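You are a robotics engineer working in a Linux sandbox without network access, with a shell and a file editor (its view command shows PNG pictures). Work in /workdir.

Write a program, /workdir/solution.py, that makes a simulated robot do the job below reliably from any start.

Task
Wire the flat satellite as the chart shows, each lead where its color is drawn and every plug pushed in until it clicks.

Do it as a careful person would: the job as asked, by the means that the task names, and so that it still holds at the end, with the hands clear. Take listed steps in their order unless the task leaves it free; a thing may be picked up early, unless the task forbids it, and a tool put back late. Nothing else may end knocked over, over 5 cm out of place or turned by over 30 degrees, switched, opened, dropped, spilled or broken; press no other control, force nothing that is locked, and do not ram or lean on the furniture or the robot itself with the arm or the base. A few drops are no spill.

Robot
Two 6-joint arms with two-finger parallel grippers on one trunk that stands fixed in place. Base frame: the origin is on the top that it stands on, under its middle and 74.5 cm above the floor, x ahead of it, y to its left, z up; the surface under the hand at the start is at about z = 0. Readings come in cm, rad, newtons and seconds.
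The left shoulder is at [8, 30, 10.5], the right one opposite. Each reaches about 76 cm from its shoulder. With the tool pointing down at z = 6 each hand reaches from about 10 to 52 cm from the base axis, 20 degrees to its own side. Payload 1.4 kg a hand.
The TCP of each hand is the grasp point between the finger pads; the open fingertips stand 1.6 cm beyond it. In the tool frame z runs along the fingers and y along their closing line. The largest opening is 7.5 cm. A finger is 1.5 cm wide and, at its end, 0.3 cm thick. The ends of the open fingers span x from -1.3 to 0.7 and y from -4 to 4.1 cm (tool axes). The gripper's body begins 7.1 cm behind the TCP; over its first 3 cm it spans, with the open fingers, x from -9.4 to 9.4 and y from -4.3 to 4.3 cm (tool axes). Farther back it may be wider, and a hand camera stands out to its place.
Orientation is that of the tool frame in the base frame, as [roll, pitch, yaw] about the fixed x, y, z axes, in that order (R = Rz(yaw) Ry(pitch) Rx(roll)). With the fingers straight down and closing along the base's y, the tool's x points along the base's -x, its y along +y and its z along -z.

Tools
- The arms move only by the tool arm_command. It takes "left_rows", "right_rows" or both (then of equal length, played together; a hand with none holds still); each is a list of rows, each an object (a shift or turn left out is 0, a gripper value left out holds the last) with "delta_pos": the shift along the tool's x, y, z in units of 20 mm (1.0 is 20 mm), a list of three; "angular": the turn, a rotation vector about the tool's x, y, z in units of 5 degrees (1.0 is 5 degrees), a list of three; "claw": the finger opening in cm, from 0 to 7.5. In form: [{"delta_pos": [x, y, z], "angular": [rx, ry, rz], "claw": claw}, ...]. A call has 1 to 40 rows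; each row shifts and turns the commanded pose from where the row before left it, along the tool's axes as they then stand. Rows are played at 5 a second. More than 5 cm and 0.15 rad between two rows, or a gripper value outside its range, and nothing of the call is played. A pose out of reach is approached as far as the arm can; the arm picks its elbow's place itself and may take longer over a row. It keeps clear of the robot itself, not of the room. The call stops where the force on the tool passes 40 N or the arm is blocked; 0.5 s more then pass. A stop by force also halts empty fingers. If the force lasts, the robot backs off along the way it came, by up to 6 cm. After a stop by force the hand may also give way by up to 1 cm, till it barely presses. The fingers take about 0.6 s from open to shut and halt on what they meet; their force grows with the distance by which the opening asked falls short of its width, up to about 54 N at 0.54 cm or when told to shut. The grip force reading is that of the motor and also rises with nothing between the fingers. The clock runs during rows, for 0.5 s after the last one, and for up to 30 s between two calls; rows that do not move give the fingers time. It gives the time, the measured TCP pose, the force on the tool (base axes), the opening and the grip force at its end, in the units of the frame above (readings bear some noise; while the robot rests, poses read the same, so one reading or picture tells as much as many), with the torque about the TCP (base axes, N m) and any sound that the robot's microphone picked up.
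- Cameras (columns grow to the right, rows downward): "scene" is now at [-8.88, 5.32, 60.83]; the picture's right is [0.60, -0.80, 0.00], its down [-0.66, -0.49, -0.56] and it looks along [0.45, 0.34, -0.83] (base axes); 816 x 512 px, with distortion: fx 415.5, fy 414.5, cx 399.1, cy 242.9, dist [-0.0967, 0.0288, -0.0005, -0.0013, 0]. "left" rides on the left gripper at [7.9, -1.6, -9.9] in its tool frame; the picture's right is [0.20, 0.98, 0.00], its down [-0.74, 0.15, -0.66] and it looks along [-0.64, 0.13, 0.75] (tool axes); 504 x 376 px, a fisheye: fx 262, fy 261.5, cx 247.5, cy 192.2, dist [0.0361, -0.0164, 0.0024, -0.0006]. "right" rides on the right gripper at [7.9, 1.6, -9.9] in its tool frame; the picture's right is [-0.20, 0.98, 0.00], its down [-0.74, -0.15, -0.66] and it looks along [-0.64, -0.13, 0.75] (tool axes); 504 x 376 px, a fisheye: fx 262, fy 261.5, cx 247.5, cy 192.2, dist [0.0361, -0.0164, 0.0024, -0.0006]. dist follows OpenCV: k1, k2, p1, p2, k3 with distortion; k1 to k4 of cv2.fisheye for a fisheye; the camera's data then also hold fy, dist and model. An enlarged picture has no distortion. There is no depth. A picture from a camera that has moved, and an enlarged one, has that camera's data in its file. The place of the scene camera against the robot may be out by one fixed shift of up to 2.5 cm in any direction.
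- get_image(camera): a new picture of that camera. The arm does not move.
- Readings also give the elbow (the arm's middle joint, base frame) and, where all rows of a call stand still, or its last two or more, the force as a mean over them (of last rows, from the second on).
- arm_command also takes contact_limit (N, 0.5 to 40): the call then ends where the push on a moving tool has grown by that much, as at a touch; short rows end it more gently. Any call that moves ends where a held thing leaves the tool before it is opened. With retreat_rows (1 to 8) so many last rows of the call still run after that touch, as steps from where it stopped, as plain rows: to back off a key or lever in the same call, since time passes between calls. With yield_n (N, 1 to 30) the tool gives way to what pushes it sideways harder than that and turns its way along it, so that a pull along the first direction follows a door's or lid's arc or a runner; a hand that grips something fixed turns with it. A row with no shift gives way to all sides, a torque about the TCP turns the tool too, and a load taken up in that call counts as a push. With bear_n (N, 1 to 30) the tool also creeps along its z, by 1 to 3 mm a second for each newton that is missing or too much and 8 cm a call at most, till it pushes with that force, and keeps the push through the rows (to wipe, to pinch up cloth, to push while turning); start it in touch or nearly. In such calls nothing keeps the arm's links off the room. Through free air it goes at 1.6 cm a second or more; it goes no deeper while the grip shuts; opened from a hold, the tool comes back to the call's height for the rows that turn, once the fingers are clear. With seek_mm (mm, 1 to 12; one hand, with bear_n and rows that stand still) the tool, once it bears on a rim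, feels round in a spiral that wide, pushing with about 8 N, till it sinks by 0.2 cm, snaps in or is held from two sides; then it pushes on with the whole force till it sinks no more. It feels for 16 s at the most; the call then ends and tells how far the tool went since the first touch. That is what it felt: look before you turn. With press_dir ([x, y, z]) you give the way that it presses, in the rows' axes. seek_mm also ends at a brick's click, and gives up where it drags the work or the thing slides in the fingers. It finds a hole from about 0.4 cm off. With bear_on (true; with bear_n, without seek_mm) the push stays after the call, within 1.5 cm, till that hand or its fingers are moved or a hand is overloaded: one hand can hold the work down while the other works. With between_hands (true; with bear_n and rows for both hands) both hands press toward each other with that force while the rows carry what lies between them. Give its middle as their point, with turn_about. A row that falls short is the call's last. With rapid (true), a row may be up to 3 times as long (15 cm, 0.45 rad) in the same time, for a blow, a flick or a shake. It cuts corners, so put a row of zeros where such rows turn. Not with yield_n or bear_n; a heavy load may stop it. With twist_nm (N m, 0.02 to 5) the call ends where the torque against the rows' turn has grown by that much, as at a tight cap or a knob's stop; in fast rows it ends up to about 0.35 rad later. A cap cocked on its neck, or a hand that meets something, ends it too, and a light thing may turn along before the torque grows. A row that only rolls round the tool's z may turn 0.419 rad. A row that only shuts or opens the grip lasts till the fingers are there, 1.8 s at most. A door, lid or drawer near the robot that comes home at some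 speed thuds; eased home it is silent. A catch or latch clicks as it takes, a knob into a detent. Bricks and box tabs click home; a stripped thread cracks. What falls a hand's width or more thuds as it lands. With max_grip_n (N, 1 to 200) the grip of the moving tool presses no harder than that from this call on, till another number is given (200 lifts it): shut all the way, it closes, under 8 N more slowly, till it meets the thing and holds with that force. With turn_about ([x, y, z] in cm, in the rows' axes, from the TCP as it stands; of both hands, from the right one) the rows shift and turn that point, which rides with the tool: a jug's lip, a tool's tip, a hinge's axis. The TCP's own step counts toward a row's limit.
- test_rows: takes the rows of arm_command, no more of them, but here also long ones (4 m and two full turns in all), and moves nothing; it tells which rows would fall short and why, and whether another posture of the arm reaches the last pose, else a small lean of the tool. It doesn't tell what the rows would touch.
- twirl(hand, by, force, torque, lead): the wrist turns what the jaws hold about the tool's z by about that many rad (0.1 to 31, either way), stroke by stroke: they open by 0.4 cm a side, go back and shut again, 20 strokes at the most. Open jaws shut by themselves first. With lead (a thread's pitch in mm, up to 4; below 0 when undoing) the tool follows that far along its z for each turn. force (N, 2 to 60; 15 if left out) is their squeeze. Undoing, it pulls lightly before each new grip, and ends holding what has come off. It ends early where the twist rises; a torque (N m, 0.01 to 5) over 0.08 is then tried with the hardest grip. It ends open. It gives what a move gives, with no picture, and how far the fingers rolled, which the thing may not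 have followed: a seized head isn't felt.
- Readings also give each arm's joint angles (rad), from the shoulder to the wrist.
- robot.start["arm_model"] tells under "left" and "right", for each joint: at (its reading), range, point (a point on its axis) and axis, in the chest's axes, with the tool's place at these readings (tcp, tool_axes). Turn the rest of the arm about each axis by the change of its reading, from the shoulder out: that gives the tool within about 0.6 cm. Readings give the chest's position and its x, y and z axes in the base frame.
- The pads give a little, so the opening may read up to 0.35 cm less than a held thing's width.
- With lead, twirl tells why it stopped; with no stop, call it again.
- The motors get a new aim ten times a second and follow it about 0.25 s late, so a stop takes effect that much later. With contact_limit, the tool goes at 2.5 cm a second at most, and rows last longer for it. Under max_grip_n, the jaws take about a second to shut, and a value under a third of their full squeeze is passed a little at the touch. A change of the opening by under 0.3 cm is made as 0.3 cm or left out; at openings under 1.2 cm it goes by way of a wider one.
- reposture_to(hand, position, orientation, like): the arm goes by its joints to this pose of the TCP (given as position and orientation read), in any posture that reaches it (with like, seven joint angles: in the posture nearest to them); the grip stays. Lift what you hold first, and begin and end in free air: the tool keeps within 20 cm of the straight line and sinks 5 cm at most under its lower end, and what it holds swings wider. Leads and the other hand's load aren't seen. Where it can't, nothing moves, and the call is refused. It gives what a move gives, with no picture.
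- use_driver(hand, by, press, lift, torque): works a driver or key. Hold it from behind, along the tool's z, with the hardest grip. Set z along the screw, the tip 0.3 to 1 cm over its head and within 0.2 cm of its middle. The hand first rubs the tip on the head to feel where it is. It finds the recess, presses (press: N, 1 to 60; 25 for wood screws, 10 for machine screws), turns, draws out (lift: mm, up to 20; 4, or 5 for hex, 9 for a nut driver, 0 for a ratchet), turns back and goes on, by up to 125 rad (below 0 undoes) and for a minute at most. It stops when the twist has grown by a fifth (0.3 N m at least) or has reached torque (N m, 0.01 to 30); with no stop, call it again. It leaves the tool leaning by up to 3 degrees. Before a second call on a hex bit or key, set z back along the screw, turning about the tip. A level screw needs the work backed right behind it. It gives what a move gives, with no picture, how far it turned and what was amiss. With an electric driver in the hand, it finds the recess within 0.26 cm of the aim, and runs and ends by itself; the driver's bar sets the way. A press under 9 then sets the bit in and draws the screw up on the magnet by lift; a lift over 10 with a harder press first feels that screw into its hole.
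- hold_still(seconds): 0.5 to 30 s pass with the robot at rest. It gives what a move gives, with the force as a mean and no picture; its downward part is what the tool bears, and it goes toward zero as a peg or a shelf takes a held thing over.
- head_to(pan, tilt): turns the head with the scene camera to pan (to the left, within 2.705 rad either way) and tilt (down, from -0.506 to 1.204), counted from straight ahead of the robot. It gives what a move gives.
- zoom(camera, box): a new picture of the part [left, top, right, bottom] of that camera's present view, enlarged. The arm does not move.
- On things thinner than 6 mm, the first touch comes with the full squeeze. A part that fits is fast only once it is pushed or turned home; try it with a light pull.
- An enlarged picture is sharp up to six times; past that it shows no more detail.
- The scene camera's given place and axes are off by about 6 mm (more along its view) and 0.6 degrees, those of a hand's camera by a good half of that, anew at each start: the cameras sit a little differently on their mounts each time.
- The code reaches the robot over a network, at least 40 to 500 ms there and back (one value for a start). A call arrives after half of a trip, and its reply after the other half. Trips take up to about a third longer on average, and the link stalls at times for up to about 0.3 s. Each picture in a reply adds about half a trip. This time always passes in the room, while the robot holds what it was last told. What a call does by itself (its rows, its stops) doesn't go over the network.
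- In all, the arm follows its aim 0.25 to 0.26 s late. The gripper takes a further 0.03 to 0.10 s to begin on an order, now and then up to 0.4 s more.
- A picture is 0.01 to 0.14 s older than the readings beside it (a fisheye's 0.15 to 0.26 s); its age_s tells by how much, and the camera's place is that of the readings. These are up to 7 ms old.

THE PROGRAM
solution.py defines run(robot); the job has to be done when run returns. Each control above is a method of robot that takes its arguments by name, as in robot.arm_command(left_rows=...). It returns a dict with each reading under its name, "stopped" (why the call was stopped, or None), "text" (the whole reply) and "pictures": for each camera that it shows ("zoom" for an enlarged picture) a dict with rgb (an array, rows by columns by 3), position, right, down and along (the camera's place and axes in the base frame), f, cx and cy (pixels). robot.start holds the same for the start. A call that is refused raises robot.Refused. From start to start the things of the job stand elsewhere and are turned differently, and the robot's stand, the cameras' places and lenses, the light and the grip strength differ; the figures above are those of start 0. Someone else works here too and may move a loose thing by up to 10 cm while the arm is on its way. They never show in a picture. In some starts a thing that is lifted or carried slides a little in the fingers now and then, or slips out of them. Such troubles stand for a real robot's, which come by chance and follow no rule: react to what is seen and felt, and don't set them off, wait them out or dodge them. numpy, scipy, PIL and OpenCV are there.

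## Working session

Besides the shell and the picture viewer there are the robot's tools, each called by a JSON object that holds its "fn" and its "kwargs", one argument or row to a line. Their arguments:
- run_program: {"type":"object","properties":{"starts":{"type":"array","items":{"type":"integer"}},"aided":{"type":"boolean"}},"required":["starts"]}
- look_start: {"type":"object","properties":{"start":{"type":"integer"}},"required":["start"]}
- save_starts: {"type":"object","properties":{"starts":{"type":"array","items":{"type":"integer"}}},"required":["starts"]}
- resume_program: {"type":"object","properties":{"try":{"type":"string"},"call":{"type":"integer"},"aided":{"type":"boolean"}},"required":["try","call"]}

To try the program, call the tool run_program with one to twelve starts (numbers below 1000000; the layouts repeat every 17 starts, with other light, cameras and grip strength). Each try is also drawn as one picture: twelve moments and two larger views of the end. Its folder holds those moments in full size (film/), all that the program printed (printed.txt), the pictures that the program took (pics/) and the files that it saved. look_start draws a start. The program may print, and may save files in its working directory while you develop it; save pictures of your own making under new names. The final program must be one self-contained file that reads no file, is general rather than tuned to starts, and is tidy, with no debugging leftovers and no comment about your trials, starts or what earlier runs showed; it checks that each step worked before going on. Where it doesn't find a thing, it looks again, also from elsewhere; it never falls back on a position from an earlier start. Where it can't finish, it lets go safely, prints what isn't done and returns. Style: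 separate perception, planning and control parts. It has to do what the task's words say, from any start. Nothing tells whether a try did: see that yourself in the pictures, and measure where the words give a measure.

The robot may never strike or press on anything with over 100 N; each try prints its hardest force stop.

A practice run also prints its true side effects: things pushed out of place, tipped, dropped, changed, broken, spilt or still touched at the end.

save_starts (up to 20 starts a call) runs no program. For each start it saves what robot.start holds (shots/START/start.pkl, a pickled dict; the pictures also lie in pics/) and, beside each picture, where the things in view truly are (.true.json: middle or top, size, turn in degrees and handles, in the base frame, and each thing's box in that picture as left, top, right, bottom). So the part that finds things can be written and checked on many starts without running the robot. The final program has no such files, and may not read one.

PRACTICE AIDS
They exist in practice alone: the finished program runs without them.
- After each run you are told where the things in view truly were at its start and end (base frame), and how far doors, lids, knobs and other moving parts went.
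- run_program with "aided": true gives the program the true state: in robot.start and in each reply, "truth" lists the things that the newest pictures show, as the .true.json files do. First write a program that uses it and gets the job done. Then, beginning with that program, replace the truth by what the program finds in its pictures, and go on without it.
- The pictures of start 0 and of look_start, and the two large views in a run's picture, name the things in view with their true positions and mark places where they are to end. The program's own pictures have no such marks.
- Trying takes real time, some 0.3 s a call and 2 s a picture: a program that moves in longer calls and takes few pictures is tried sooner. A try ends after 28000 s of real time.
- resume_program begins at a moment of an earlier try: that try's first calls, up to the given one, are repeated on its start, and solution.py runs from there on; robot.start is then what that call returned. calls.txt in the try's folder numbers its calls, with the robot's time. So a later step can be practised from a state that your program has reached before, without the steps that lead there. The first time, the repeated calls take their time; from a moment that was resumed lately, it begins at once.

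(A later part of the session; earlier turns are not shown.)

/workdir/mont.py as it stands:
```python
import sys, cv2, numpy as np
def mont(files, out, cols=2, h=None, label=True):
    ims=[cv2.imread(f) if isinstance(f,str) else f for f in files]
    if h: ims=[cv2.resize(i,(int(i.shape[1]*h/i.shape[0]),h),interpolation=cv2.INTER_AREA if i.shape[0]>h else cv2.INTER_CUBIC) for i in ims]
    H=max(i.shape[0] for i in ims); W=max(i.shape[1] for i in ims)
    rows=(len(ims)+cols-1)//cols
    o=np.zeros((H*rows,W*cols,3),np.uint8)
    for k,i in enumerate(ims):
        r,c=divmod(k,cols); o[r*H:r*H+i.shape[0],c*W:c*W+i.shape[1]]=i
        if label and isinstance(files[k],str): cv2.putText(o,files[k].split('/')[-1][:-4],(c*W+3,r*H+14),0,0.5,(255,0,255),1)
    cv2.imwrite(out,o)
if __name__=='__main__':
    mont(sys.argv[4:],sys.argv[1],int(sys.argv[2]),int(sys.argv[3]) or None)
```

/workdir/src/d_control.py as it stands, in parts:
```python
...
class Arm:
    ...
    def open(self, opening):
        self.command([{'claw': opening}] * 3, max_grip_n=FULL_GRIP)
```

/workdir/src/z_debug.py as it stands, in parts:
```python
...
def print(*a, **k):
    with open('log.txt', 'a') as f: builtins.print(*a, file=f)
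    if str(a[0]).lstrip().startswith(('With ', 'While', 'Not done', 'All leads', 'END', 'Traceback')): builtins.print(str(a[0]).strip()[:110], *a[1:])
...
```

```bash
cd /workdir && for s in 0 7 12; do echo "#### $s"; grep -n -B7 -A1 "lids are not plain" runs/025_start$s/log.txt | cut -c1-200 | head -40; done; cat dev/pics.py; ls runs/025_start0 | head -30
```

```text
#### 0
374-931s #500  tip err [ 0.1  -0.14 -0.01] lag [ 0.1  0.2 -0.8  1.7 -2.6 -0.2] w 1.44
375-   RAISED #501 red plug [24.2, 38.1, 5.1]
376-935s #503 held [0.21 0.06 2.09] th 15.5 [1.   0.57 0.8 ] w 1.34 at [24.21 39.71  7.9 ] tilt 2 TRUE [23.6, 39.2, 8.1] yaw -88 tilt 1
377-935s #503 yaw POWER BAT 5.0
378-941s #505 sight 11 [-0.04  0.01 -0.2 ] [0.73 0.15 0.14]
379-941s #506 held [0.19 0.05 2.07] th 15.8 [1.   0.47 1.  ] w 1.34 at [35.76 35.38  8.41] tilt 1 TRUE [34.8, 35.1, 8.7] yaw -186 tilt 1
380-944s #508 sight 0
381:With the red lead: the lids are not plain to see.
382-947s #509 lay [21.1  45.69  3.58] -175.50090673025096
--
394-992s #533  tip err [-0.05  0.96  0.05] lag [-0.  -0.  -1.1  1.7 -5.6 -0.9] w 1.45
395-994s #534  tip err [ 0.54 -0.81  0.24] lag [-0.1  0.2 -0.7  1.8 -2.6 -0.5] w 1.43
396-998s #537 held [-0.92  0.01  1.78] th -4.0 [0.99 0.31 1.  ] w 1.34 at [24.12 39.7   8.05] tilt 21 TRUE [23.5, 39.3, 8.1] yaw -52 tilt 19
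397-998s #537 yaw POWER BAT -0.0
398-1003s #539 sight 13 [-0.03  0.04 -0.25] [ 0.55  1.52 -0.25]
399-1003s #540 held [-1.01  0.06  1.75] th -3.8 [1.   0.36 0.99] w 1.34 at [35.93 35.28  8.51] tilt 1 TRUE [35.2, 35.0, 8.6] yaw -153 tilt 1
400-1007s #542 sight 0
401:With the red lead: the lids are not plain to see.
402-1010s #543 lay [26.14 49.51  3.12] 136.92134048397904
#### 7
347-830s #419 held [ 1.22 -0.01  1.52] th 83.2 [0.88 0.64 0.5 ] w 1.34 at [20.58 40.49  6.55] tilt 61 TRUE [23.2, 40.3, 6.8] yaw -83 tilt 59
348-838s #423  tip err [-0.06  0.71 -0.56] lag [ 1.1 -0.4 -0.9  2.3 -1.3  1.1] w 1.44
349-840s #424  tip err [-0.06  0.14  0.1 ] lag [ 1.  -0.1 -0.9  2.1 -1.9  0.7] w 1.44
350-842s #425  tip err [ 0.02 -0.    0.05] lag [ 0.8  0.1 -0.9  2.2 -2.1  0.6] w 1.44
351-846s #428 held [0.53 0.01 2.19] th 16.7 [0.93 0.64 0.98] w 1.34 at [20.7  39.44  7.7 ] tilt 1 TRUE [23.3, 39.2, 7.8] yaw -87 tilt 0
352-846s #428 yaw POWER BAT 5.0
353-852s #430 sight 9 [-0.03 -0.03 -0.21] [ 0.17  0.14 -0.21]
354:With the red lead: the lids are not plain to see.
355-854s #431 lay [23.11 50.41  3.46] -176.42209102589575
--
366-900s #455  tip err [-0.16  0.31 -0.51] lag [ 0.6 -0.3 -0.7  0.9 -0.6  0.5] w 1.44
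367-902s #456  tip err [-0.04  0.18  0.  ] lag [ 0.1 -0.1 -1.   1.1 -1.8 -0.2] w 1.44
368-904s #457  tip err [0.02 0.42 0.07] lag [ 0.6 -0.1 -0.9  1.5 -2.6  0.1] w 1.44
369-905s #458  tip err [0.11 0.17 0.17] lag [ 0.9  0.  -0.6  1.6 -2.5  0.6] w 1.44
370-909s #461 held [0.65 0.02 2.03] th 28.9 [0.91 0.41 1.  ] w 1.34 at [20.98 39.85  7.52] tilt 12 TRUE [23.6, 39.6, 7.6] yaw -65 tilt 13
371-909s #461 yaw POWER BAT 5.0
372-915s #463 sight 0
373:With the red lead: the lids are not plain to see.
374-917s #464 lay [23.11 50.07  2.89] 172.37551801526382
--
417-1072s #537  tip err [-0.06  0.28  0.01] lag [ 1.2  0.1 -0.5  3.1 -3.1  1.2] w 1.44
418-1074s #538  tip err [-0.17 -0.03  0.04] lag [ 1.3  0.  -0.4  2.6 -3.2  1.3] w 1.44
419-1078s #541 held [0.19 0.05 1.99] th 13.1 [0.68 0.55 1.  ] w 1.34 at [17.93 39.53  8.06] tilt 4 TRUE [20.4, 39.3, 8.2] yaw -202 tilt 4
420-1078s #541 yaw POWER BAT -0.0
421-1083s #543 sight 13 [-0.07 -0.03 -0.22] [ 0.06  0.44 -0.17]
422-1083s #544 held [0.41 0.01 1.82] th 12.6 [0.74 0.55 0.86] w 1.34 at [32.26 35.25  8.58] tilt 1 TRUE [34.7, 35.4, 8.7] yaw 84 tilt 1
423-1087s #546 sight 0
424:With the red lead: the lids are not plain to see.
425-1089s #547 lay [22.72 50.35  3.58] -177.12774225629605
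#### 12
332-829s #423  tip err [0.   0.3  0.02] lag [-0.2 -0.1 -0.7  0.6 -2.3 -0.3] w 1.43
333-831s #424  tip err [ 0.1  -0.01  0.1 ] lag [-0.1  0.1 -0.6  0.7 -2.  -0.3] w 1.44
334-835s #427 held [0.59 0.02 1.99] th 23.2 [0.97 0.63 1.  ] w 1.35 at [24.61 39.27  7.87] tilt 6 TRUE [23.4, 39.3, 8.1] yaw -66 tilt 6
335-835s #427 yaw POWER BAT -0.0
336-841s #429 sight 17 [-0.   -0.03 -0.05] [-0.19 -0.33 -0.07]
337-841s #430 held [0.52 0.03 1.94] th 23.1 [1.   0.74 1.  ] w 1.35 at [36.27 34.86  8.44] tilt 0 TRUE [34.8, 35.1, 8.5] yaw -169 tilt 0
338-844s #432 sight 9 [ 0.11 -0.04 -0.18] [ 0.7  -0.15  1.  ]
339:With the red lead: the lids are not plain to see.
340-847s #433 lay [26.81 50.09  3.08] 172.22792148322006
"""pics.py cols h RUN:call ... -> montage (pictures at or after the call if call ends with +)"""
import sys,glob,os
sys.path.insert(0,'/workdir')
from mont import mont
import cv2
def pic(spec):
    r,c=spec.split(':'); d=glob.glob('/workdir/runs/'+r)[0]
    calls=[l.split() for l in open(d+'/calls.txt')]
    pc=[int(c[0]) for c in calls if len(c)>3 and c[3] in('zoom','get_image')]
    pics=[p for p in sorted(glob.glob(d+'/pics/*.png'),key=lambda p:int(os.path.basename(p).split('_')[0])) if not os.path.basename(p).startswith('000')]
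    assert len(pc)==len(pics),(len(pc),len(pics))
    i=min(i for i,k in enumerate(pc) if k>=int(c[:-1])) if c.endswith('+') else max(i for i,k in enumerate(pc) if k<=int(c))
    return pics[i],f'{r} #{pc[i]}'
if __name__=='__main__':
    ims=[]
    for s in sys.argv[3:]:
        f,l=pic(s); im=cv2.imread(f); cv2.putText(im,l,(4,16),0,0.55,(255,0,255),2); ims.append(im)
    mont(ims,'/workdir/v/a.png',int(sys.argv[1]),int(sys.argv[2]))
calls.txt
ck136.pkl
ck14.pkl
ck183.pkl
ck201.pkl
ck215.pkl
ck233.pkl
ck254.pkl
ck304.pkl
ck347.pkl
ck386.pkl
ck428.pkl
ck480.pkl
ck514.pkl
ck548.pkl
ck555.pkl
ck575.pkl
ck67.pkl
ck87.pkl
film
film.png
log.txt
moves.pkl
pics
printed.txt
solution.py
```

```bash
cd /workdir && cat dev/tip2.py; python3 dev/tip2.py '025_*' FAIL
```

```text
import re,glob,sys
import numpy as np
def nums(s): return [float(x) for x in re.findall(r'-?\d+\.?\d*',s)]
for d in sorted(glob.glob('/workdir/runs/'+sys.argv[1])):
    L=open(d+'/log.txt').read().split('\n'); cur=None; out=[]
    for l in L:
        if ' grasp ' in l: style=l.split(' grasp ')[1].split(')')[0][5:]
        if ' refine ' in l: rise=re.search(r'rise (-?\d+)',l)[1]; tz=re.search(r'TRUE \[.*, (.*?)\]',l); tz=tz and tz[1]
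        if ' down err' in l:
            m=re.search(r'down err \[(.*?)\] held \[(.*?)\] th (\S+) F \[(.*?)\]',l)
            e,h,F=nums(m[1]),nums(m[2]),nums(m[4])
            cur=dict(s=f"{d.split('start')[1]:>2} {l.split()[1]:>5} {style} rise {rise} tz {tz} ez {e[2]:+.1f} F {F[2]:3.0f} exp({h[0]:.1f},{h[2]:.1f},{m[3]})",h=[],r=''); out.append(cur)
        elif cur and ' wall ' in l: cur['h'].append('W'+'%g'%nums(l.split('wall')[1])[1])
        elif cur and ' yaw ' in l and 'held' not in l and 'sees' not in l and 'refine' not in l: cur['r']='OK'; cur=None
        elif cur and ' held [' in l:
            m=re.search(r'held \[(.*?)\] th (\S+)',l); h=nums(m[1]); cur['h'].append(f"({h[0]:.1f},{h[2]:.1f},{float(m[2]):.0f})")
        elif cur and l.startswith('With'): cur['r']='FAIL '+l.split(':')[1][:30]; cur=None
        elif cur and ' lay ' in l: cur['r']='lay'; cur=None
    for c in out:
        if len(sys.argv)<3 or re.search(sys.argv[2],c['r']): print(c['s'],' '.join(c['h']),c['r'])
 0   #76 (True, -0.1, 0.17, 0, 0 rise -23 tz 1.3 ez +0.4 F  12 exp(0.9,1.7,62) W18.2 (0.8,2.2,73) FAIL  the plug does not turn uprigh
 0  #191 (True, 0.15, 0, 0.35, 0.55 rise -1 tz 0.9 ez -0.1 F   2 exp(0.8,1.2,97) W-17 (0.6,1.4,94) FAIL  the plug does not turn uprigh
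 0  #211 (True, -0.2, 0, 0.35, 0.55 rise 3 tz 0.8 ez +0.7 F  17 exp(0.7,2.2,83)  FAIL  the fingers missed the plug.
 0  #223 (True, 0.15, 0, 0.35, 0.55 rise -1 tz 0.8 ez +0.3 F  10 exp(0.9,1.6,97) W-17 (0.8,1.5,99) FAIL  the plug does not turn uprigh
 0  #242 (True, -0.35, -0.33, 0, 0.55 rise 5 tz 0.8 ez +0.5 F  17 exp(0.9,1.7,76) W-12 (1.4,2.0,69) FAIL  the plug does not turn uprigh
 0  #564 (True, -0.2, -0.33, 0.35, 0 rise -0 tz 0.8 ez +0.6 F  20 exp(0.6,1.8,85) W18.2 (1.2,2.2,84) FAIL  the plug does not turn uprigh
12  #257 (True, -0.1, 0, 0, 0 rise 2 tz 0.7 ez +0.3 F  12 exp(0.6,1.2,86)  FAIL  the fingers missed the plug.
13  #374 (True, -0.2, -0.33, 0, 0.55 rise 1 tz 0.8 ez +0.9 F  17 exp(0.8,2.0,80) W-17 (1.1,2.4,72) FAIL  the plug does not turn uprigh
14  #178 (True, -0.2, 0, 0, 0 rise 8 tz 0.8 ez +0.3 F   8 exp(0.9,1.3,87)  FAIL  the fingers missed the plug.
14  #296 (True, -0.35, 0.33, -0.18, 0 rise 8 tz 0.8 ez +0.3 F   9 exp(-0.2,1.2,79) W18.2 (0.4,1.9,79) FAIL  the plug does not turn uprigh
15   #45 (True, -0.2, 0, 0, 0 rise 0 tz 0.8 ez +0.4 F  11 exp(0.9,1.5,79) W18.2 (1.1,1.6,83) FAIL  the plug does not turn uprigh
15   #70 (True, -0.2, 0, 0, 0 rise 1 tz 0.8 ez +0.5 F  12 exp(0.9,1.6,80) W18.2 (1.0,2.0,81) FAIL  the plug does not turn uprigh
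15  #289 (True, 0.15, 0, 0.35, 0.55 rise -1 tz 0.9 ez -0.0 F   5 exp(0.9,1.2,97) W-17 (0.5,1.6,94) FAIL  the plug does not turn uprigh
15  #378 (True, -0.2, 0, 0, 0 rise 2 tz 0.8 ez +0.4 F  10 exp(0.9,1.5,80) W18.2 (1.3,1.6,86) FAIL  the plug does not turn uprigh
15  #445 (True, -0.2, 0, 0, -0.55 rise -1 tz 0.8 ez +1.1 F  22 exp(0.9,2.1,79) W18.2 (1.0,2.7,81) FAIL  the plug does not turn uprigh
15  #466 (True, -0.2, 0, 0, 0 rise -1 tz 0.7 ez +0.4 F  13 exp(0.9,1.6,79) W18.2 (1.1,1.6,85) FAIL  the plug does not turn uprigh
15  #487 (True, -0.2, 0, 0, 0 rise -1 tz 0.7 ez +0.4 F  12 exp(1.0,1.6,79) W18.2 (1.2,1.6,84) FAIL  the plug does not turn uprigh
16  #154 (True, 0.15, 0, 0.35, 0.55 rise -2 tz 0.9 ez +0.1 F   6 exp(0.8,1.4,96) W-17 (0.6,1.7,94) FAIL  the plug does not turn uprigh
16  #271 (True, -0.2, 0, 0, 0 rise -5 tz 1.0 ez +0.2 F   3 exp(1.0,1.3,74) W18.2 (1.2,1.7,81) FAIL  the plug does not turn uprigh
16  #377 (True, -0.1, -0.17, 0.35, 0.55 rise -2 tz 0.9 ez +0.1 F   2 exp(0.7,1.4,100) W-12 (0.5,1.5,99) FAIL  the plug does not turn uprigh
 3  #365 (True, 0.15, -0.33, 0.35, 0.55 rise 4 tz 0.8 ez +0.2 F   5 exp(0.8,1.3,108) W18.2 (1.0,1.6,106) FAIL  the plug does not turn uprigh
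 3  #455 (True, -0.2, 0, -0.35, 0 rise 0 tz 0.8 ez +0.8 F  10 exp(0.9,2.2,80) W-17 (1.4,1.7,88) FAIL  the plug does not turn uprigh
 3  #542 (True, -0.1, 0.33, 0, 0.55 rise -7 tz 1.0 ez +1.1 F  18 exp(0.6,2.2,70)  FAIL  the fingers missed the plug.
 4  #172 (True, -0.2, 0, 0, 0 rise 7 tz 0.8 ez +0.6 F  11 exp(0.7,1.5,86) W-17 (0.9,1.9,79) FAIL  the plug does not turn uprigh
 4  #316 (True, 0, 0, 0, -0.55 rise 3 tz 0.7 ez +0.5 F  28 exp(0.7,1.3,93) W18.2 (1.0,1.6,95) FAIL  the plug does not turn uprigh
 6  #179 (True, -0.2, 0, 0, 0 rise 8 tz 0.8 ez +0.3 F   7 exp(0.9,1.2,86) W18.2 (0.8,1.6,85) FAIL  the left arm stopped in row 5
 6  #288 (True, -0.2, 0, 0, 0.55 rise 6 tz 0.8 ez +0.6 F   9 exp(1.0,1.6,85) W-17 (0.9,2.1,76) FAIL  the plug does not turn uprigh
 6  #427 (True, -0.2, 0, 0, 0 rise 1 tz 0.8 ez +0.4 F  11 exp(1.0,1.5,79) W-17 (1.6,1.2,84) FAIL  the plug does not turn uprigh
 7  #478 (True, -0.2, 0, 0, 0 rise -0 tz 0.8 ez +0.4 F   8 exp(0.9,1.5,79) W18.2 (0.1,2.0,55) (0.7,1.2,93) FAIL  the plug does not turn uprigh
 7  #509 (True, -0.35, 0.33, -0.35, 0 rise 1 tz 0.9 ez +0.3 F   7 exp(0.7,1.7,79) W18.2 (1.1,2.2,77) FAIL  the plug does not turn uprigh
 8  #165 (True, -0.2, 0, -0.18, 0.55 rise 3 tz 0.8 ez +0.9 F  11 exp(0.7,2.0,82) W-17 (0.9,2.1,82) FAIL  the plug does not turn uprigh
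 9   #65 (True, 0.15, 0.17, 0, -0.55 rise -1 tz 0.9 ez +1.4 F  29 exp(0.8,2.2,98) W18.2 (1.3,1.2,39) FAIL  the plug is not plain to see 
 9  #300 (True, 0, 0, 0, -0.55 rise 4 tz 0.8 ez +0.6 F  20 exp(0.9,1.4,95) W18.2 (0.9,1.7,95) FAIL  the plug does not turn uprigh
 9  #401 (True, -0.2, 0, 0, 0 rise 1 tz 0.8 ez +0.4 F  12 exp(0.8,1.2,91)  FAIL  the left arm stopped in row 1
 9  #414 (True, -0.2, 0, 0, 0 rise -8 tz 1.0 ez +1.0 F  18 exp(0.8,2.1,71)  FAIL  the fingers missed the plug.
```

```bash
cd /workdir && python3 dev/tip2.py '025_start15' ; python3 dev/tip2.py '025_start8'; sed -n 1,60p runs/025_start15/log.txt | cut -c1-230
```

```text
15   #45 (True, -0.2, 0, 0, 0 rise 0 tz 0.8 ez +0.4 F  11 exp(0.9,1.5,79) W18.2 (1.1,1.6,83) FAIL  the plug does not turn uprigh
15   #70 (True, -0.2, 0, 0, 0 rise 1 tz 0.8 ez +0.5 F  12 exp(0.9,1.6,80) W18.2 (1.0,2.0,81) FAIL  the plug does not turn uprigh
15   #95 (True, -0.2, 0, 0, 0 rise 0 tz 0.8 ez +0.4 F  14 exp(1.1,1.6,80) W18.2 (1.1,1.5,86) (0.3,2.3,18) OK
15  #155 (True, 0.15, 0, 0, 0 rise 1 tz 0.8 ez +0.2 F   5 exp(0.8,1.0,100) W18.2 (1.0,1.1,101) (0.1,2.2,30) OK
15  #231 (True, -0.2, 0, 0, 0 rise 4 tz 0.8 ez +0.3 F   8 exp(1.0,1.4,83) W-17 (0.9,1.4,83) (0.3,2.1,22) OK
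15  #289 (True, 0.15, 0, 0.35, 0.55 rise -1 tz 0.9 ez -0.0 F   5 exp(0.9,1.2,97) W-17 (0.5,1.6,94) FAIL  the plug does not turn uprigh
15  #321  (False, -0.1, 0, -0.35, -0.55 rise -34 tz 1.6 ez -0.1 F   4 exp(-0.2,0.7,-55)  lay
15  #337 (True, 0.15, 0, 0.35, 0 rise -26 tz 1.5 ez +0.3 F   2 exp(1.0,1.4,75) W-17 (0.7,1.4,70) (0.1,2.0,19) OK
15  #378 (True, -0.2, 0, 0, 0 rise 2 tz 0.8 ez +0.4 F  10 exp(0.9,1.5,80) W18.2 (1.3,1.6,86) FAIL  the plug does not turn uprigh
15  #401 (True, -0.2, 0, 0, 0 rise -11 tz 1.2 ez +0.1 F   2 exp(1.1,1.4,68) W18.2 (1.1,1.6,62) (0.5,1.9,21) OK
15  #445 (True, -0.2, 0, 0, -0.55 rise -1 tz 0.8 ez +1.1 F  22 exp(0.9,2.1,79) W18.2 (1.0,2.7,81) FAIL  the plug does not turn uprigh
15  #466 (True, -0.2, 0, 0, 0 rise -1 tz 0.7 ez +0.4 F  13 exp(0.9,1.6,79) W18.2 (1.1,1.6,85) FAIL  the plug does not turn uprigh
15  #487 (True, -0.2, 0, 0, 0 rise -1 tz 0.7 ez +0.4 F  12 exp(1.0,1.6,79) W18.2 (1.2,1.6,84) FAIL  the plug does not turn uprigh
 8   #22 (True, -0.2, 0, 0, 0 rise 5 tz 0.8 ez +0.2 F   3 exp(1.0,1.3,84) W18.2 (1.1,1.2,85) (0.5,1.8,26) OK
 8   #68 (True, -0.2, 0, 0, 0 rise -4 tz 1.0 ez -0.1 F   6 exp(1.0,1.0,74) W18.2 (1.2,1.2,76) (0.5,1.7,28) OK
 8  #116 (True, 0.15, 0, -0.18, 0 rise 2 tz 0.8 ez +0.5 F   6 exp(0.8,1.6,92) W-17 (1.3,1.4,93) (0.6,2.2,20) OK
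 8  #165 (True, -0.2, 0, -0.18, 0.55 rise 3 tz 0.8 ez +0.9 F  11 exp(0.7,2.0,82) W-17 (0.9,2.1,82) FAIL  the plug does not turn uprigh
 8  #198  (False, -0.1, 0.33, 0, 0 rise -32 tz 1.5 ez +0.1 F   2 exp(-0.1,0.9,-63)  lay
 8  #214 (True, -0.1, 0, 0, 0 rise -23 tz 1.3 ez -0.4 F   2 exp(0.8,0.9,61) W-17 (1.0,0.8,64) (0.6,1.0,30) OK
 8  #254 (True, -0.2, 0, 0, 0 rise 2 tz 0.8 ez +0.3 F   7 exp(1.1,1.4,81) W18.2 (1.4,1.3,84) (0.8,2.0,26) OK
 8  #296 (True, -0.1, 0, 0, 0 rise 2 tz 0.9 ez -0.2 F   5 exp(1.0,0.8,86) W18.2 (1.2,0.9,84) (0.8,1.4,35) (0.7,1.7,18) OK
 8  #350 (True, -0.2, 0, 0, 0 rise -0 tz 0.8 ez +0.3 F  10 exp(0.9,1.5,79) W-17 (1.4,1.4,82) (0.8,2.0,23) OK
 8  #399 (True, -0.2, 0, 0, 0 rise -5 tz 0.9 ez +0.2 F   7 exp(0.8,1.3,73) W-17 (1.3,1.3,76) (0.7,1.6,24) OK
 8  #493 (True, 0, 0, 0, 0 rise -21 tz 1.4 ez +0.2 F  10 exp(0.7,1.4,69) W18.2 (0.9,1.2,70) (0.3,1.6,17) OK
0s #0 mount left [-0.22  0.23  0.15] 0.9937134650253164
0s #0 mount right [-0.02  0.19 -0.17] 0.9770297172961148
8s #5 board 0.8473128080368042 10 [31.23 19.26  4.95]
12s #8 chart ({'red': ['POWER BAT', 'BATTERY OUT'], 'orange': ['POWER A', 'COMPUTER POWER'], 'yellow': ['POWER B', 'RADIO POWER'], 'green': ['COMPUTER SUN', 'SENSOR OUT'], 'blue': ['RADIO LINK', 'COMPUTER LINK']}, np.float64(-1.24
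18s #10 sight 58 [ 2.21  0.16 -0.39] [-1.41  0.58  2.19]
18s #10 offsets [ 1.07 -1.31  0.65  0.21  1.25 -1.16] [33.09 19.26  3.6 ]
22s #12 sight 84 [-0.08  0.2   0.11] [-0.24  0.04  0.18]
22s #12 offsets [ 0.68 -0.22 -0.45  0.2   1.34 -1.62] [33.6  19.52  3.6 ]
26s #14 sight 86 [-0.07  0.06  0.14] [-0.2  -0.11  0.15]
26s #14 offsets [ 0.37  0.21 -0.86  0.25  1.35 -1.96] [33.79 19.68  3.6 ]
26s #14 ========= yellow ['POWER B', 'RADIO POWER'] real 61
31s #16 sight 40 [-0.11  0.32 -0.04] [0.3  0.35 0.15]
31s #16 offsets [ 0.27 -0.14 -0.52  0.31  1.21 -2.04] [33.61 19.78  3.6 ]
31s #16 hand sees yellow [[32.0, 66.3, 0.8], [31.4, 62.2, 0.8]]
37s #20 head sees yellow [[32.0, 66.3, 0.8], [31.4, 62.2, 0.8]]
40s #23 head sees yellow [[32.0, 66.3, 0.8], [31.4, 62.2, 0.8]]
44s #26 head sees yellow [[32.0, 66.3, 0.8], [31.4, 62.2, 0.8]]
47s #29 head sees yellow [[32.0, 66.3, 0.8], [31.4, 62.2, 0.8]]
51s #31 sight 42 [-0.    0.03 -0.07] [ 0.3   0.35 -0.05]
51s #31 offsets [ 0.18 -0.1  -0.59  0.34  1.11 -2.08] [33.64 19.8   3.6 ]
51s #31 hand sees yellow [[32.0, 66.3, 0.8], [31.4, 62.2, 0.8]]
54s #33 sight 9 [-0.16  0.09  0.12] [0.31 0.57 0.11]
54s #33 hand sees yellow []
59s #35 sight 51 [ 0.02  0.07 -0.13] [-0.12  0.11 -0.03]
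59s #35 offsets [ 0.13 -0.03 -0.7   0.37  1.11 -2.12] [33.67 19.84  3.6 ]
59s #35 hand sees yellow [[32.0, 66.3, 0.8], [31.4, 62.2, 0.8]]
63s #37 sight 0
63s #37 hand sees yellow [31.49 63.08  0.38] yaw 174 s0.26 TRUE [31.4, 62.2, 0.8] yaw -188 tilt 90; [32.04 67.21  0.43] yaw 175 s0.25 TRUE [32.0, 66.3, 0.8] yaw -188 tilt 90; [41.65 37.16  0.72] yaw 93 s0.13 TRUE [31.4, 62.2, 0.8]
63s #37 grasp left (True, -0.2, 0, 0, 0) [31.49 63.08  0.38]
68s #39 sight 0
68s #39 hand sees yellow [31.52 62.57  0.87] yaw 172 s0.60 TRUE [31.4, 62.2, 0.8] yaw -188 tilt 90; [32.07 66.74  0.96] yaw 173 s0.57 TRUE [32.0, 66.3, 0.8] yaw -188 tilt 90; 
70s #41 refine [31.5  62.54  0.83] d [-0.02 -0.04 -0.04] yaw 172 rise 0 [0.98 0.22 0.87]  TRUE [31.4, 62.2, 0.8] yaw -188 tilt 90
78s #45 down err [0.18 0.13 0.43] held [ 0.9  -0.18  1.54] th 79 F [3.0, 2.7, 10.8]
82s #47 draw out [32.07 66.74  0.96] [34.2  45.84  0.74] 160.4281826366305
94s #50 look [43.09 40.25 20.18] [('r', [21.2, 39.9, 0.8], -183.0, 90), ('r', [20.9, 35.6, 0.8], -184.0, 90), ('o', [36.6, 55.5, 0.8], -219.0, 90), ('o', [33.9, 52.3, 0.8], -218.0, 90), ('y', [36.6, 49.0, 1.0], -242.0, 79), ('y', 
96s #52 wall (-3.5, 18.2, 1.5707963267948966, 0.62)
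101s #54 held [1.06 0.15 1.62] th 83.3 [0.89 0.43 1.  ] w 1.34 at [29.86 40.97  6.91] tilt 62 TRUE [29.9, 40.2, 7.1] yaw -92 tilt 59
With the yellow lead: the plug does not turn upright in this grip.
104s #55 lay [35.33 45.28  2.42] 160.90012239836832
116s #60 ========= yellow ['POWER B', 'RADIO POWER'] real 298
119s #62 sight 50 [-0.06  0.1  -0.09] [0.   0.08 0.25]
119s #62 offsets [ 0.15 -0.09 -0.69  0.41  1.1  -2.11] [33.64 19.84  3.6 ]
119s #62 hand sees yellow [35.11 49.98  0.72] yaw 152 s0.47 TRUE [35.0, 49.4, 0.8] yaw -209 tilt 90; [33.88 46.28  0.91] yaw 174 s0.35 TRUE [33.7, 45.6, 1.2] yaw -199 tilt 69; [44.14 37.26  4.27] yaw -5 s0.15 TRUE [33.7, 45.6, 1.2
119s #62 grasp left (True, -0.2, 0, 0, 0) [35.11 49.98  0.72]
124s #64 sight 22 [-0.12 -0.03  0.14] [ 0.07  0.48 -0.08]
124s #64 offsets [ 0.15 -0.04 -0.71  0.35  1.06 -2.09] [33.67 19.84  3.6 ]
124s #64 hand sees yellow [35.11 49.75  0.77] yaw 151 s0.58 TRUE [35.0, 49.4, 0.8] yaw -209 tilt 90; [33.72 46.01  1.22] yaw 164 s0.54 TRUE [33.7, 45.6, 1.2] yaw -199 tilt 69; 
127s #66 refine [35.18 49.78  0.78] d [0.07 0.03 0.01] yaw 151 rise 1 [1.   0.04 0.83]  TRUE [35.0, 49.4, 0.8] yaw -209 tilt 90
135s #70 down err [ 0.17 -0.01  0.51] held [ 0.87 -0.1   1.61] th 80 F [4.6, -0.3, 12.1]
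141s #73 draw out [33.72 46.01  1.22] [34.18 45.84  0.74] 160.4281826366305
152s #76 look [43.16 40.07 20.3 ] [('r', [21.2, 39.9, 0.8], -183.0, 90), ('r', [20.9, 35.6, 0.8], -184.0, 90), ('o', [36.6, 55.5, 0.8], -219.0, 90), ('o', [33.9, 52.3, 0.8], -221.0, 90), ('y', [42.4, 39.6, 18.3], -169.0, 62), ('y'
153s #78 wall (0.5, 18.2, 1.5707963267948966, 0.62)
158s #80 held [0.97 0.18 2.05] th 81.3 [0.94 0.26 0.14] w 1.34 at [33.82 41.3   6.43] tilt 59 TRUE [33.9, 40.4, 6.6] yaw -97 tilt 56
With the yellow lead: the plug does not turn upright in this grip.
160s #81 lay [35.32 45.24  2.82] 161.3752045302901
173s #86 ========= yellow ['POWER B', 'RADIO POWER'] real 455
176s #88 sight 51 [-0.03  0.1  -0.09] [-0.07  0.01  0.21]
176s #88 hand sees yellow [34.3  44.87  0.21] yaw 157 s0.34 TRUE [33.9, 44.2, 0.8] yaw -25 tilt 90; [36.73 41.27  0.43] yaw 161 s0.33 TRUE [36.4, 40.7, 0.8] yaw -17 tilt 90; 
176s #88 grasp left (True, -0.2, 0, 0, 0) [34.3  44.87  0.21]
181s #90 sight 21 [-0.19 -0.01  0.05] [0.13 0.09 0.12]
```

```bash
cd /workdir && cat > dev/tip3.py <<'E'
import re,glob,sys,collections
import numpy as np
def nums(s): return [float(x) for x in re.findall(r'-?\d+\.?\d*',s)]
def table(pat):
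  out=[]
  for d in sorted(sum([glob.glob('/workdir/runs/'+p) for p in pat.split(',')],[])):
    try: L=open(d+'/log.txt').read().split('\n')
    except: continue
    cur=None
    for l in L:
        if ' grasp ' in l: style=l.split(' grasp ')[1].split(')')[0]; fw='True' in style; st=nums(style)
        if ' refine ' in l:
            rise=int(re.search(r'rise (-?\d+)',l)[1]); rp=nums(l.split('refine')[1].split(']')[0])
        if ' down err' in l:
            m=re.search(r'down err \[(.*?)\] held \[(.*?)\] th (\S+) F \[(.*?)\]',l)
            cur=dict(run=d.split('/')[-1],call=l.split()[1],fw=fw,st=st,rise=rise,p=rp,e=nums(m[1]),exp=nums(m[2])+[float(m[3])],F=nums(m[4]),h=[],r=''); out.append(cur)
        elif cur and ' yaw ' in l and 'held' not in l and 'sees' not in l and 'refine' not in l: cur['r']='OK'; cur=None
        elif cur and ' held [' in l:
            m=re.search(r'held \[(.*?)\] th (\S+)',l); cur['h'].append(nums(m[1])+[float(m[2])])
        elif cur and l.startswith('With'): cur['r']='FAIL '+l.split(':')[1][:30]; cur=None
        elif cur and ' lay ' in l: cur['r']='lay'; cur=None
  return out
if __name__=='__main__':
    T=[c for c in table(sys.argv[1]) if c['fw'] and len(c['st'])==4]
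    g=collections.defaultdict(list)
    for c in T:
        if abs(c['rise'])<9: g[(c['st'][0],abs(c['st'][2])>0,abs(c['st'][3])>0)].append(c)
    for k in sorted(g):
        cs=g[k]; H=np.array([c['h'][0] for c in cs if c['h']]); 
        if not len(H): continue
        a=np.radians(H[:,3]); depth=np.minimum(1.6-(H[:,2]-1.1*np.cos(a)),9); rx=H[:,0]-1.1*np.sin(a)
        print(k,'n',len(cs),'fail',sum(c['r'].startswith('FAIL') for c in cs),'ez %.2f sd %.2f'%(np.median([c['e'][2] for c in cs]),np.std([c['e'][2] for c in cs])),'F %.0f'%np.median([c['F'][2] for c in cs]),'depth',np.percentile(depth,[10,50,90]).round(2),'rear x',np.percentile(rx,[10,50,90]).round(2),'th %.0f'%np.median(H[:,3]))
    print('by start, plain')
    g=collections.defaultdict(list)
    for c in T:
        if abs(c['rise'])<9 and c['st']==[-0.2,0,0,0] and c['h']: g[int(c['run'].split('start')[1])].append(c)
    for k in sorted(g):
        cs=g[k]; H=np.array([c['h'][0] for c in cs]); a=np.radians(H[:,3]); depth=1.6-(H[:,2]-1.1*np.cos(a))
        print(k,len(cs),'ez %.2f'%np.median([c['e'][2] for c in cs]),'pz %.2f'%np.median([c['p'][2] for c in cs]),'depth',np.percentile(depth,[0,50,100]).round(2),'rx %.2f y %.2f'%(np.median(H[:,0]-1.1*np.sin(a)),np.median(H[:,1])), open('/workdir/runs/'+cs[-1]['run']+'/log.txt').readline()[11:36])
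E
python3 dev/tip3.py '021_*,022_*,023_*,024_*,025_*'; python3 dev/pics.py 3 376 025_start15:54 025_start15:41 025_start15:80 025_start8:26+ 025_start8:20 025_start4:178+
```

```text
(-0.35, False, False) n 1 fail 0 ez 0.38 sd 0.00 F 16 depth [0.2 0.2 0.2] rear x [-0.22 -0.22 -0.22] th 73
(-0.35, False, True) n 1 fail 1 ez 0.50 sd 0.00 F 17 depth [-0.03 -0.03 -0.03] rear x [0.33 0.33 0.33] th 69
(-0.35, True, False) n 2 fail 2 ez 0.33 sd 0.01 F 8 depth [-0.3  -0.21 -0.13] rear x [-0.58 -0.33 -0.07] th 78
(-0.35, True, True) n 1 fail 0 ez 0.36 sd 0.00 F 12 depth [0.32 0.32 0.32] rear x [-0.84 -0.84 -0.84] th 72
(-0.2, False, False) n 177 fail 20 ez 0.31 sd 0.16 F 8 depth [0.18 0.34 0.56] rear x [-0.26 -0.04  0.19] th 83
(-0.2, False, True) n 3 fail 3 ez 0.92 sd 0.20 F 17 depth [-0.81 -0.48 -0.27] rear x [-0.11 -0.09  0.02] th 76
(-0.2, True, False) n 5 fail 3 ez 0.38 sd 0.23 F 10 depth [-0.4  -0.04  0.42] rear x [-0.16  0.11  0.21] th 83
(-0.2, True, True) n 3 fail 3 ez 0.70 sd 0.26 F 11 depth [-0.29 -0.1   0.09] rear x [-0.15 -0.05  0.05] th 82
(-0.1, False, False) n 22 fail 2 ez 0.32 sd 0.27 F 6 depth [0.33 0.44 0.76] rear x [-0.25 -0.04  0.18] th 89
(-0.1, True, False) n 4 fail 1 ez 0.29 sd 0.12 F 12 depth [0.21 0.55 1.28] rear x [-0.04  0.03  1.12] th 88
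(-0.1, True, True) n 1 fail 1 ez 0.12 sd 0.00 F 2 depth [-0.06 -0.06 -0.06] rear x [-0.57 -0.57 -0.57] th 99
(0.0, False, False) n 15 fail 2 ez 0.11 sd 0.17 F 5 depth [0.42 0.52 0.7 ] rear x [-0.34 -0.07  0.07] th 93
(0.0, False, True) n 5 fail 4 ez 0.62 sd 0.18 F 16 depth [-0.14 -0.07  0.36] rear x [-0.22 -0.1   0.24] th 95
(0.0, True, False) n 3 fail 0 ez 0.31 sd 0.03 F 5 depth [0.3  0.31 0.41] rear x [-0.07 -0.01 -0.  ] th 101
(0.15, False, False) n 7 fail 0 ez 0.22 sd 0.10 F 9 depth [0.35 0.41 0.44] rear x [-0.23 -0.11 -0.05] th 101
(0.15, False, True) n 2 fail 1 ez 0.80 sd 0.57 F 17 depth [0.45 0.79 1.13] rear x [-0.16  0.18  0.52] th 70
(0.15, True, False) n 5 fail 1 ez 0.44 sd 0.08 F 6 depth [-0.02  0.16  0.23] rear x [-0.22 -0.    0.14] th 100
(0.15, True, True) n 8 fail 5 ez 0.23 sd 0.17 F 6 depth [-0.24 -0.07  0.13] rear x [-0.57 -0.37 -0.1 ] th 96
by start, plain
0 16 ez 0.28 pz 1.04 depth [-0.1   0.35  0.76] rx -0.01 y 0.12  left [ 0.09  0.05 -0.37]
1 7 ez 0.26 pz 0.81 depth [0.25 0.33 0.5 ] rx -0.18 y -0.02  left [-0.1  -0.3  -0.04]
2 6 ez 0.27 pz 0.90 depth [0.28 0.32 0.38] rx -0.04 y 0.13  left [-0.1  -0.46  0.02]
3 6 ez 0.38 pz 0.72 depth [0.18 0.31 0.49] rx 0.05 y 0.15  left [ 0.06 -0.22  0.  ]
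4 18 ez 0.33 pz 1.08 depth [-0.2   0.34  0.61] rx -0.03 y 0.04  left [-0.33  0.2   0.12]
5 7 ez 0.19 pz 0.96 depth [0.25 0.31 0.39] rx -0.09 y 0.15  left [ 0.37  0.01 -0.64]
6 8 ez 0.31 pz 0.93 depth [0.15 0.47 0.67] rx 0.03 y -0.01  left [-0.11  0.05  0.43]
7 19 ez 0.23 pz 0.76 depth [0.18 0.39 0.58] rx -0.13 y 0.05  left [ 0.15 -0.11 -0.13]
8 5 ez 0.24 pz 0.93 depth [0.37 0.48 0.69] rx 0.23 y -0.03  left [-0.37  0.05 -0.17]
9 15 ez 0.16 pz 0.91 depth [0.3 0.4 1. ] rx -0.11 y 0.02  left [ 0.14 -0.09  0.59]
10 8 ez 0.40 pz 0.88 depth [0.05 0.29 0.34] rx -0.09 y -0.04  left [ 0.   -0.15  0.25]
11 7 ez 0.35 pz 1.01 depth [0.14 0.28 0.39] rx 0.07 y 0.07  left [-0.14 -0.06  0.14]
12 6 ez 0.34 pz 0.70 depth [0.34 0.39 0.49] rx 0.08 y 0.10  left [-0.38 -0.27  0.34]
13 7 ez 0.29 pz 0.74 depth [0.26 0.44 0.88] rx -0.05 y 0.06  left [ 0.12 -0.13 -0.41]
14 14 ez 0.28 pz 0.83 depth [0.13 0.25 0.63] rx -0.19 y 0.05  left [-0.31  0.14  0.2 ]
15 7 ez 0.44 pz 0.68 depth [-0.28  0.11  0.28] rx -0.03 y 0.17  left [-0.22  0.23  0.15]
16 8 ez 0.28 pz 0.84 depth [0.07 0.32 0.56] rx 0.04 y 0.05  left [ 0.19 -0.28  0.07]
```

View /workdir/v/a.png

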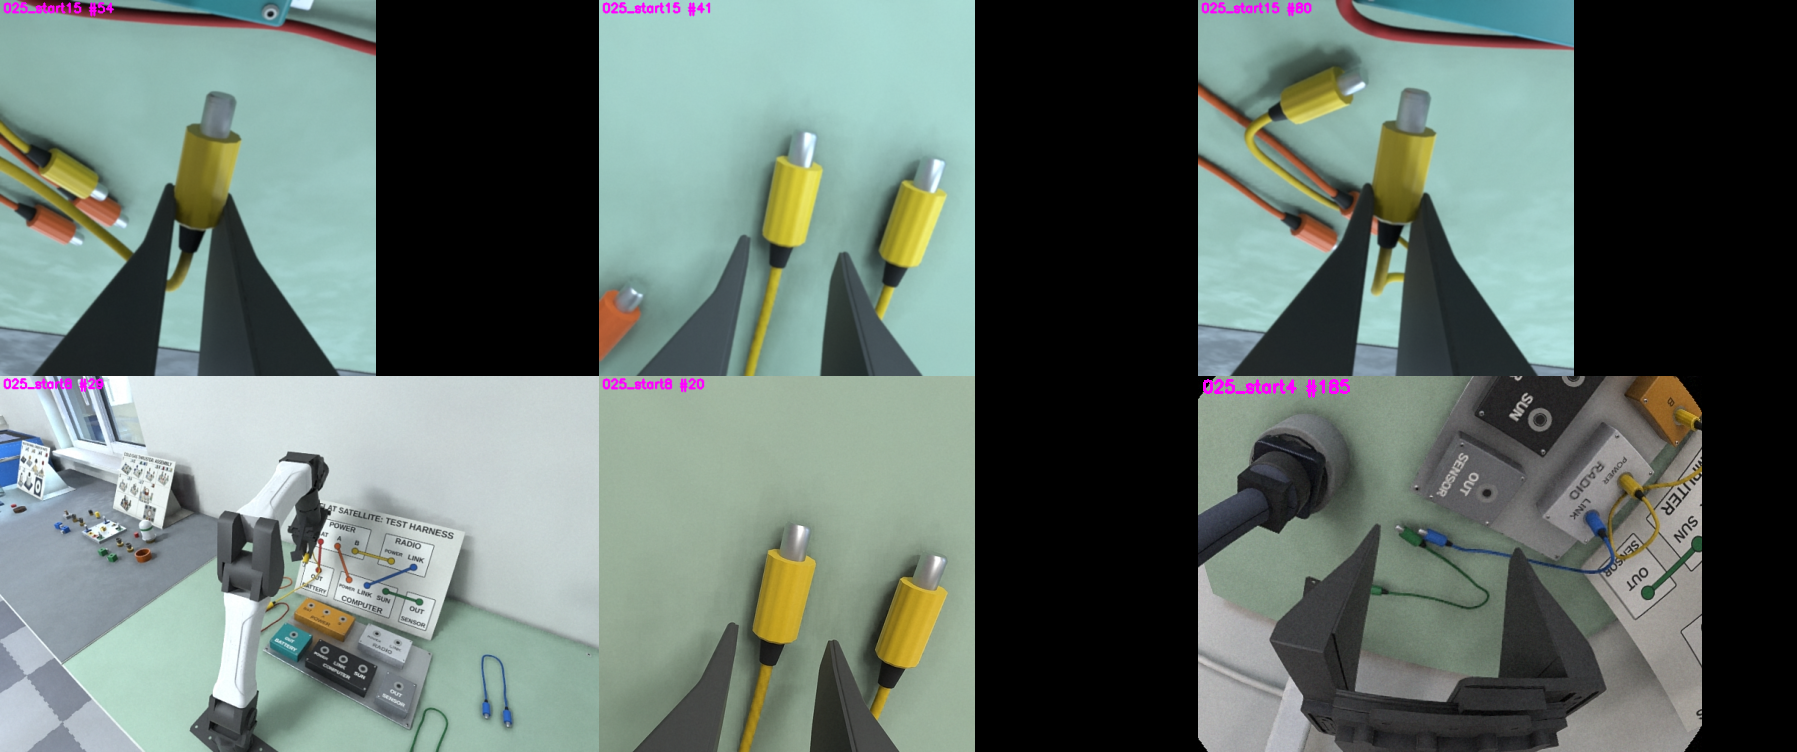

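```bash
cd /workdir && python3 dev/pics.py 3 376 025_start0:505 025_start0:508 025_start7:430 025_start7:463 025_start12:429 025_start12:432; cat dev/load.py; grep -h -A2 " yaw POWER BAT" runs/02[345]*/log.txt | grep sight | awk '{print $4}' | sort -n | tr '\n' ' '
```

```text
import glob,types,sys,pickle,json,time,numpy as np,cv2
np.set_printoptions(precision=2,suppress=True,linewidth=200)
def source(): return ''.join(open(f).read() for f in sorted(glob.glob('/workdir/src/[a-y]_*.py')))
open('/tmp/sol.py','w').write(source()); sys.path.insert(0,'/tmp'); sys.path.insert(0,'/workdir')
import sol
from sol import *
def shot(s): return pickle.load(open(f'/workdir/shots/{s}/start.pkl','rb'))
def things(s,cam='scene'): return json.load(open(f'/workdir/shots/{s}/pics/000_{cam}.true.json'))['things']
def getview(spec):
    from pics import pic
    f,_=pic(spec); j=json.load(open(f[:-4]+'.json')); j['rgb']=cv2.imread(f)[...,::-1]; return j
0 9 10 11 11 12 13 13 13 13 13 14 15 16 17 17 19 19 
```

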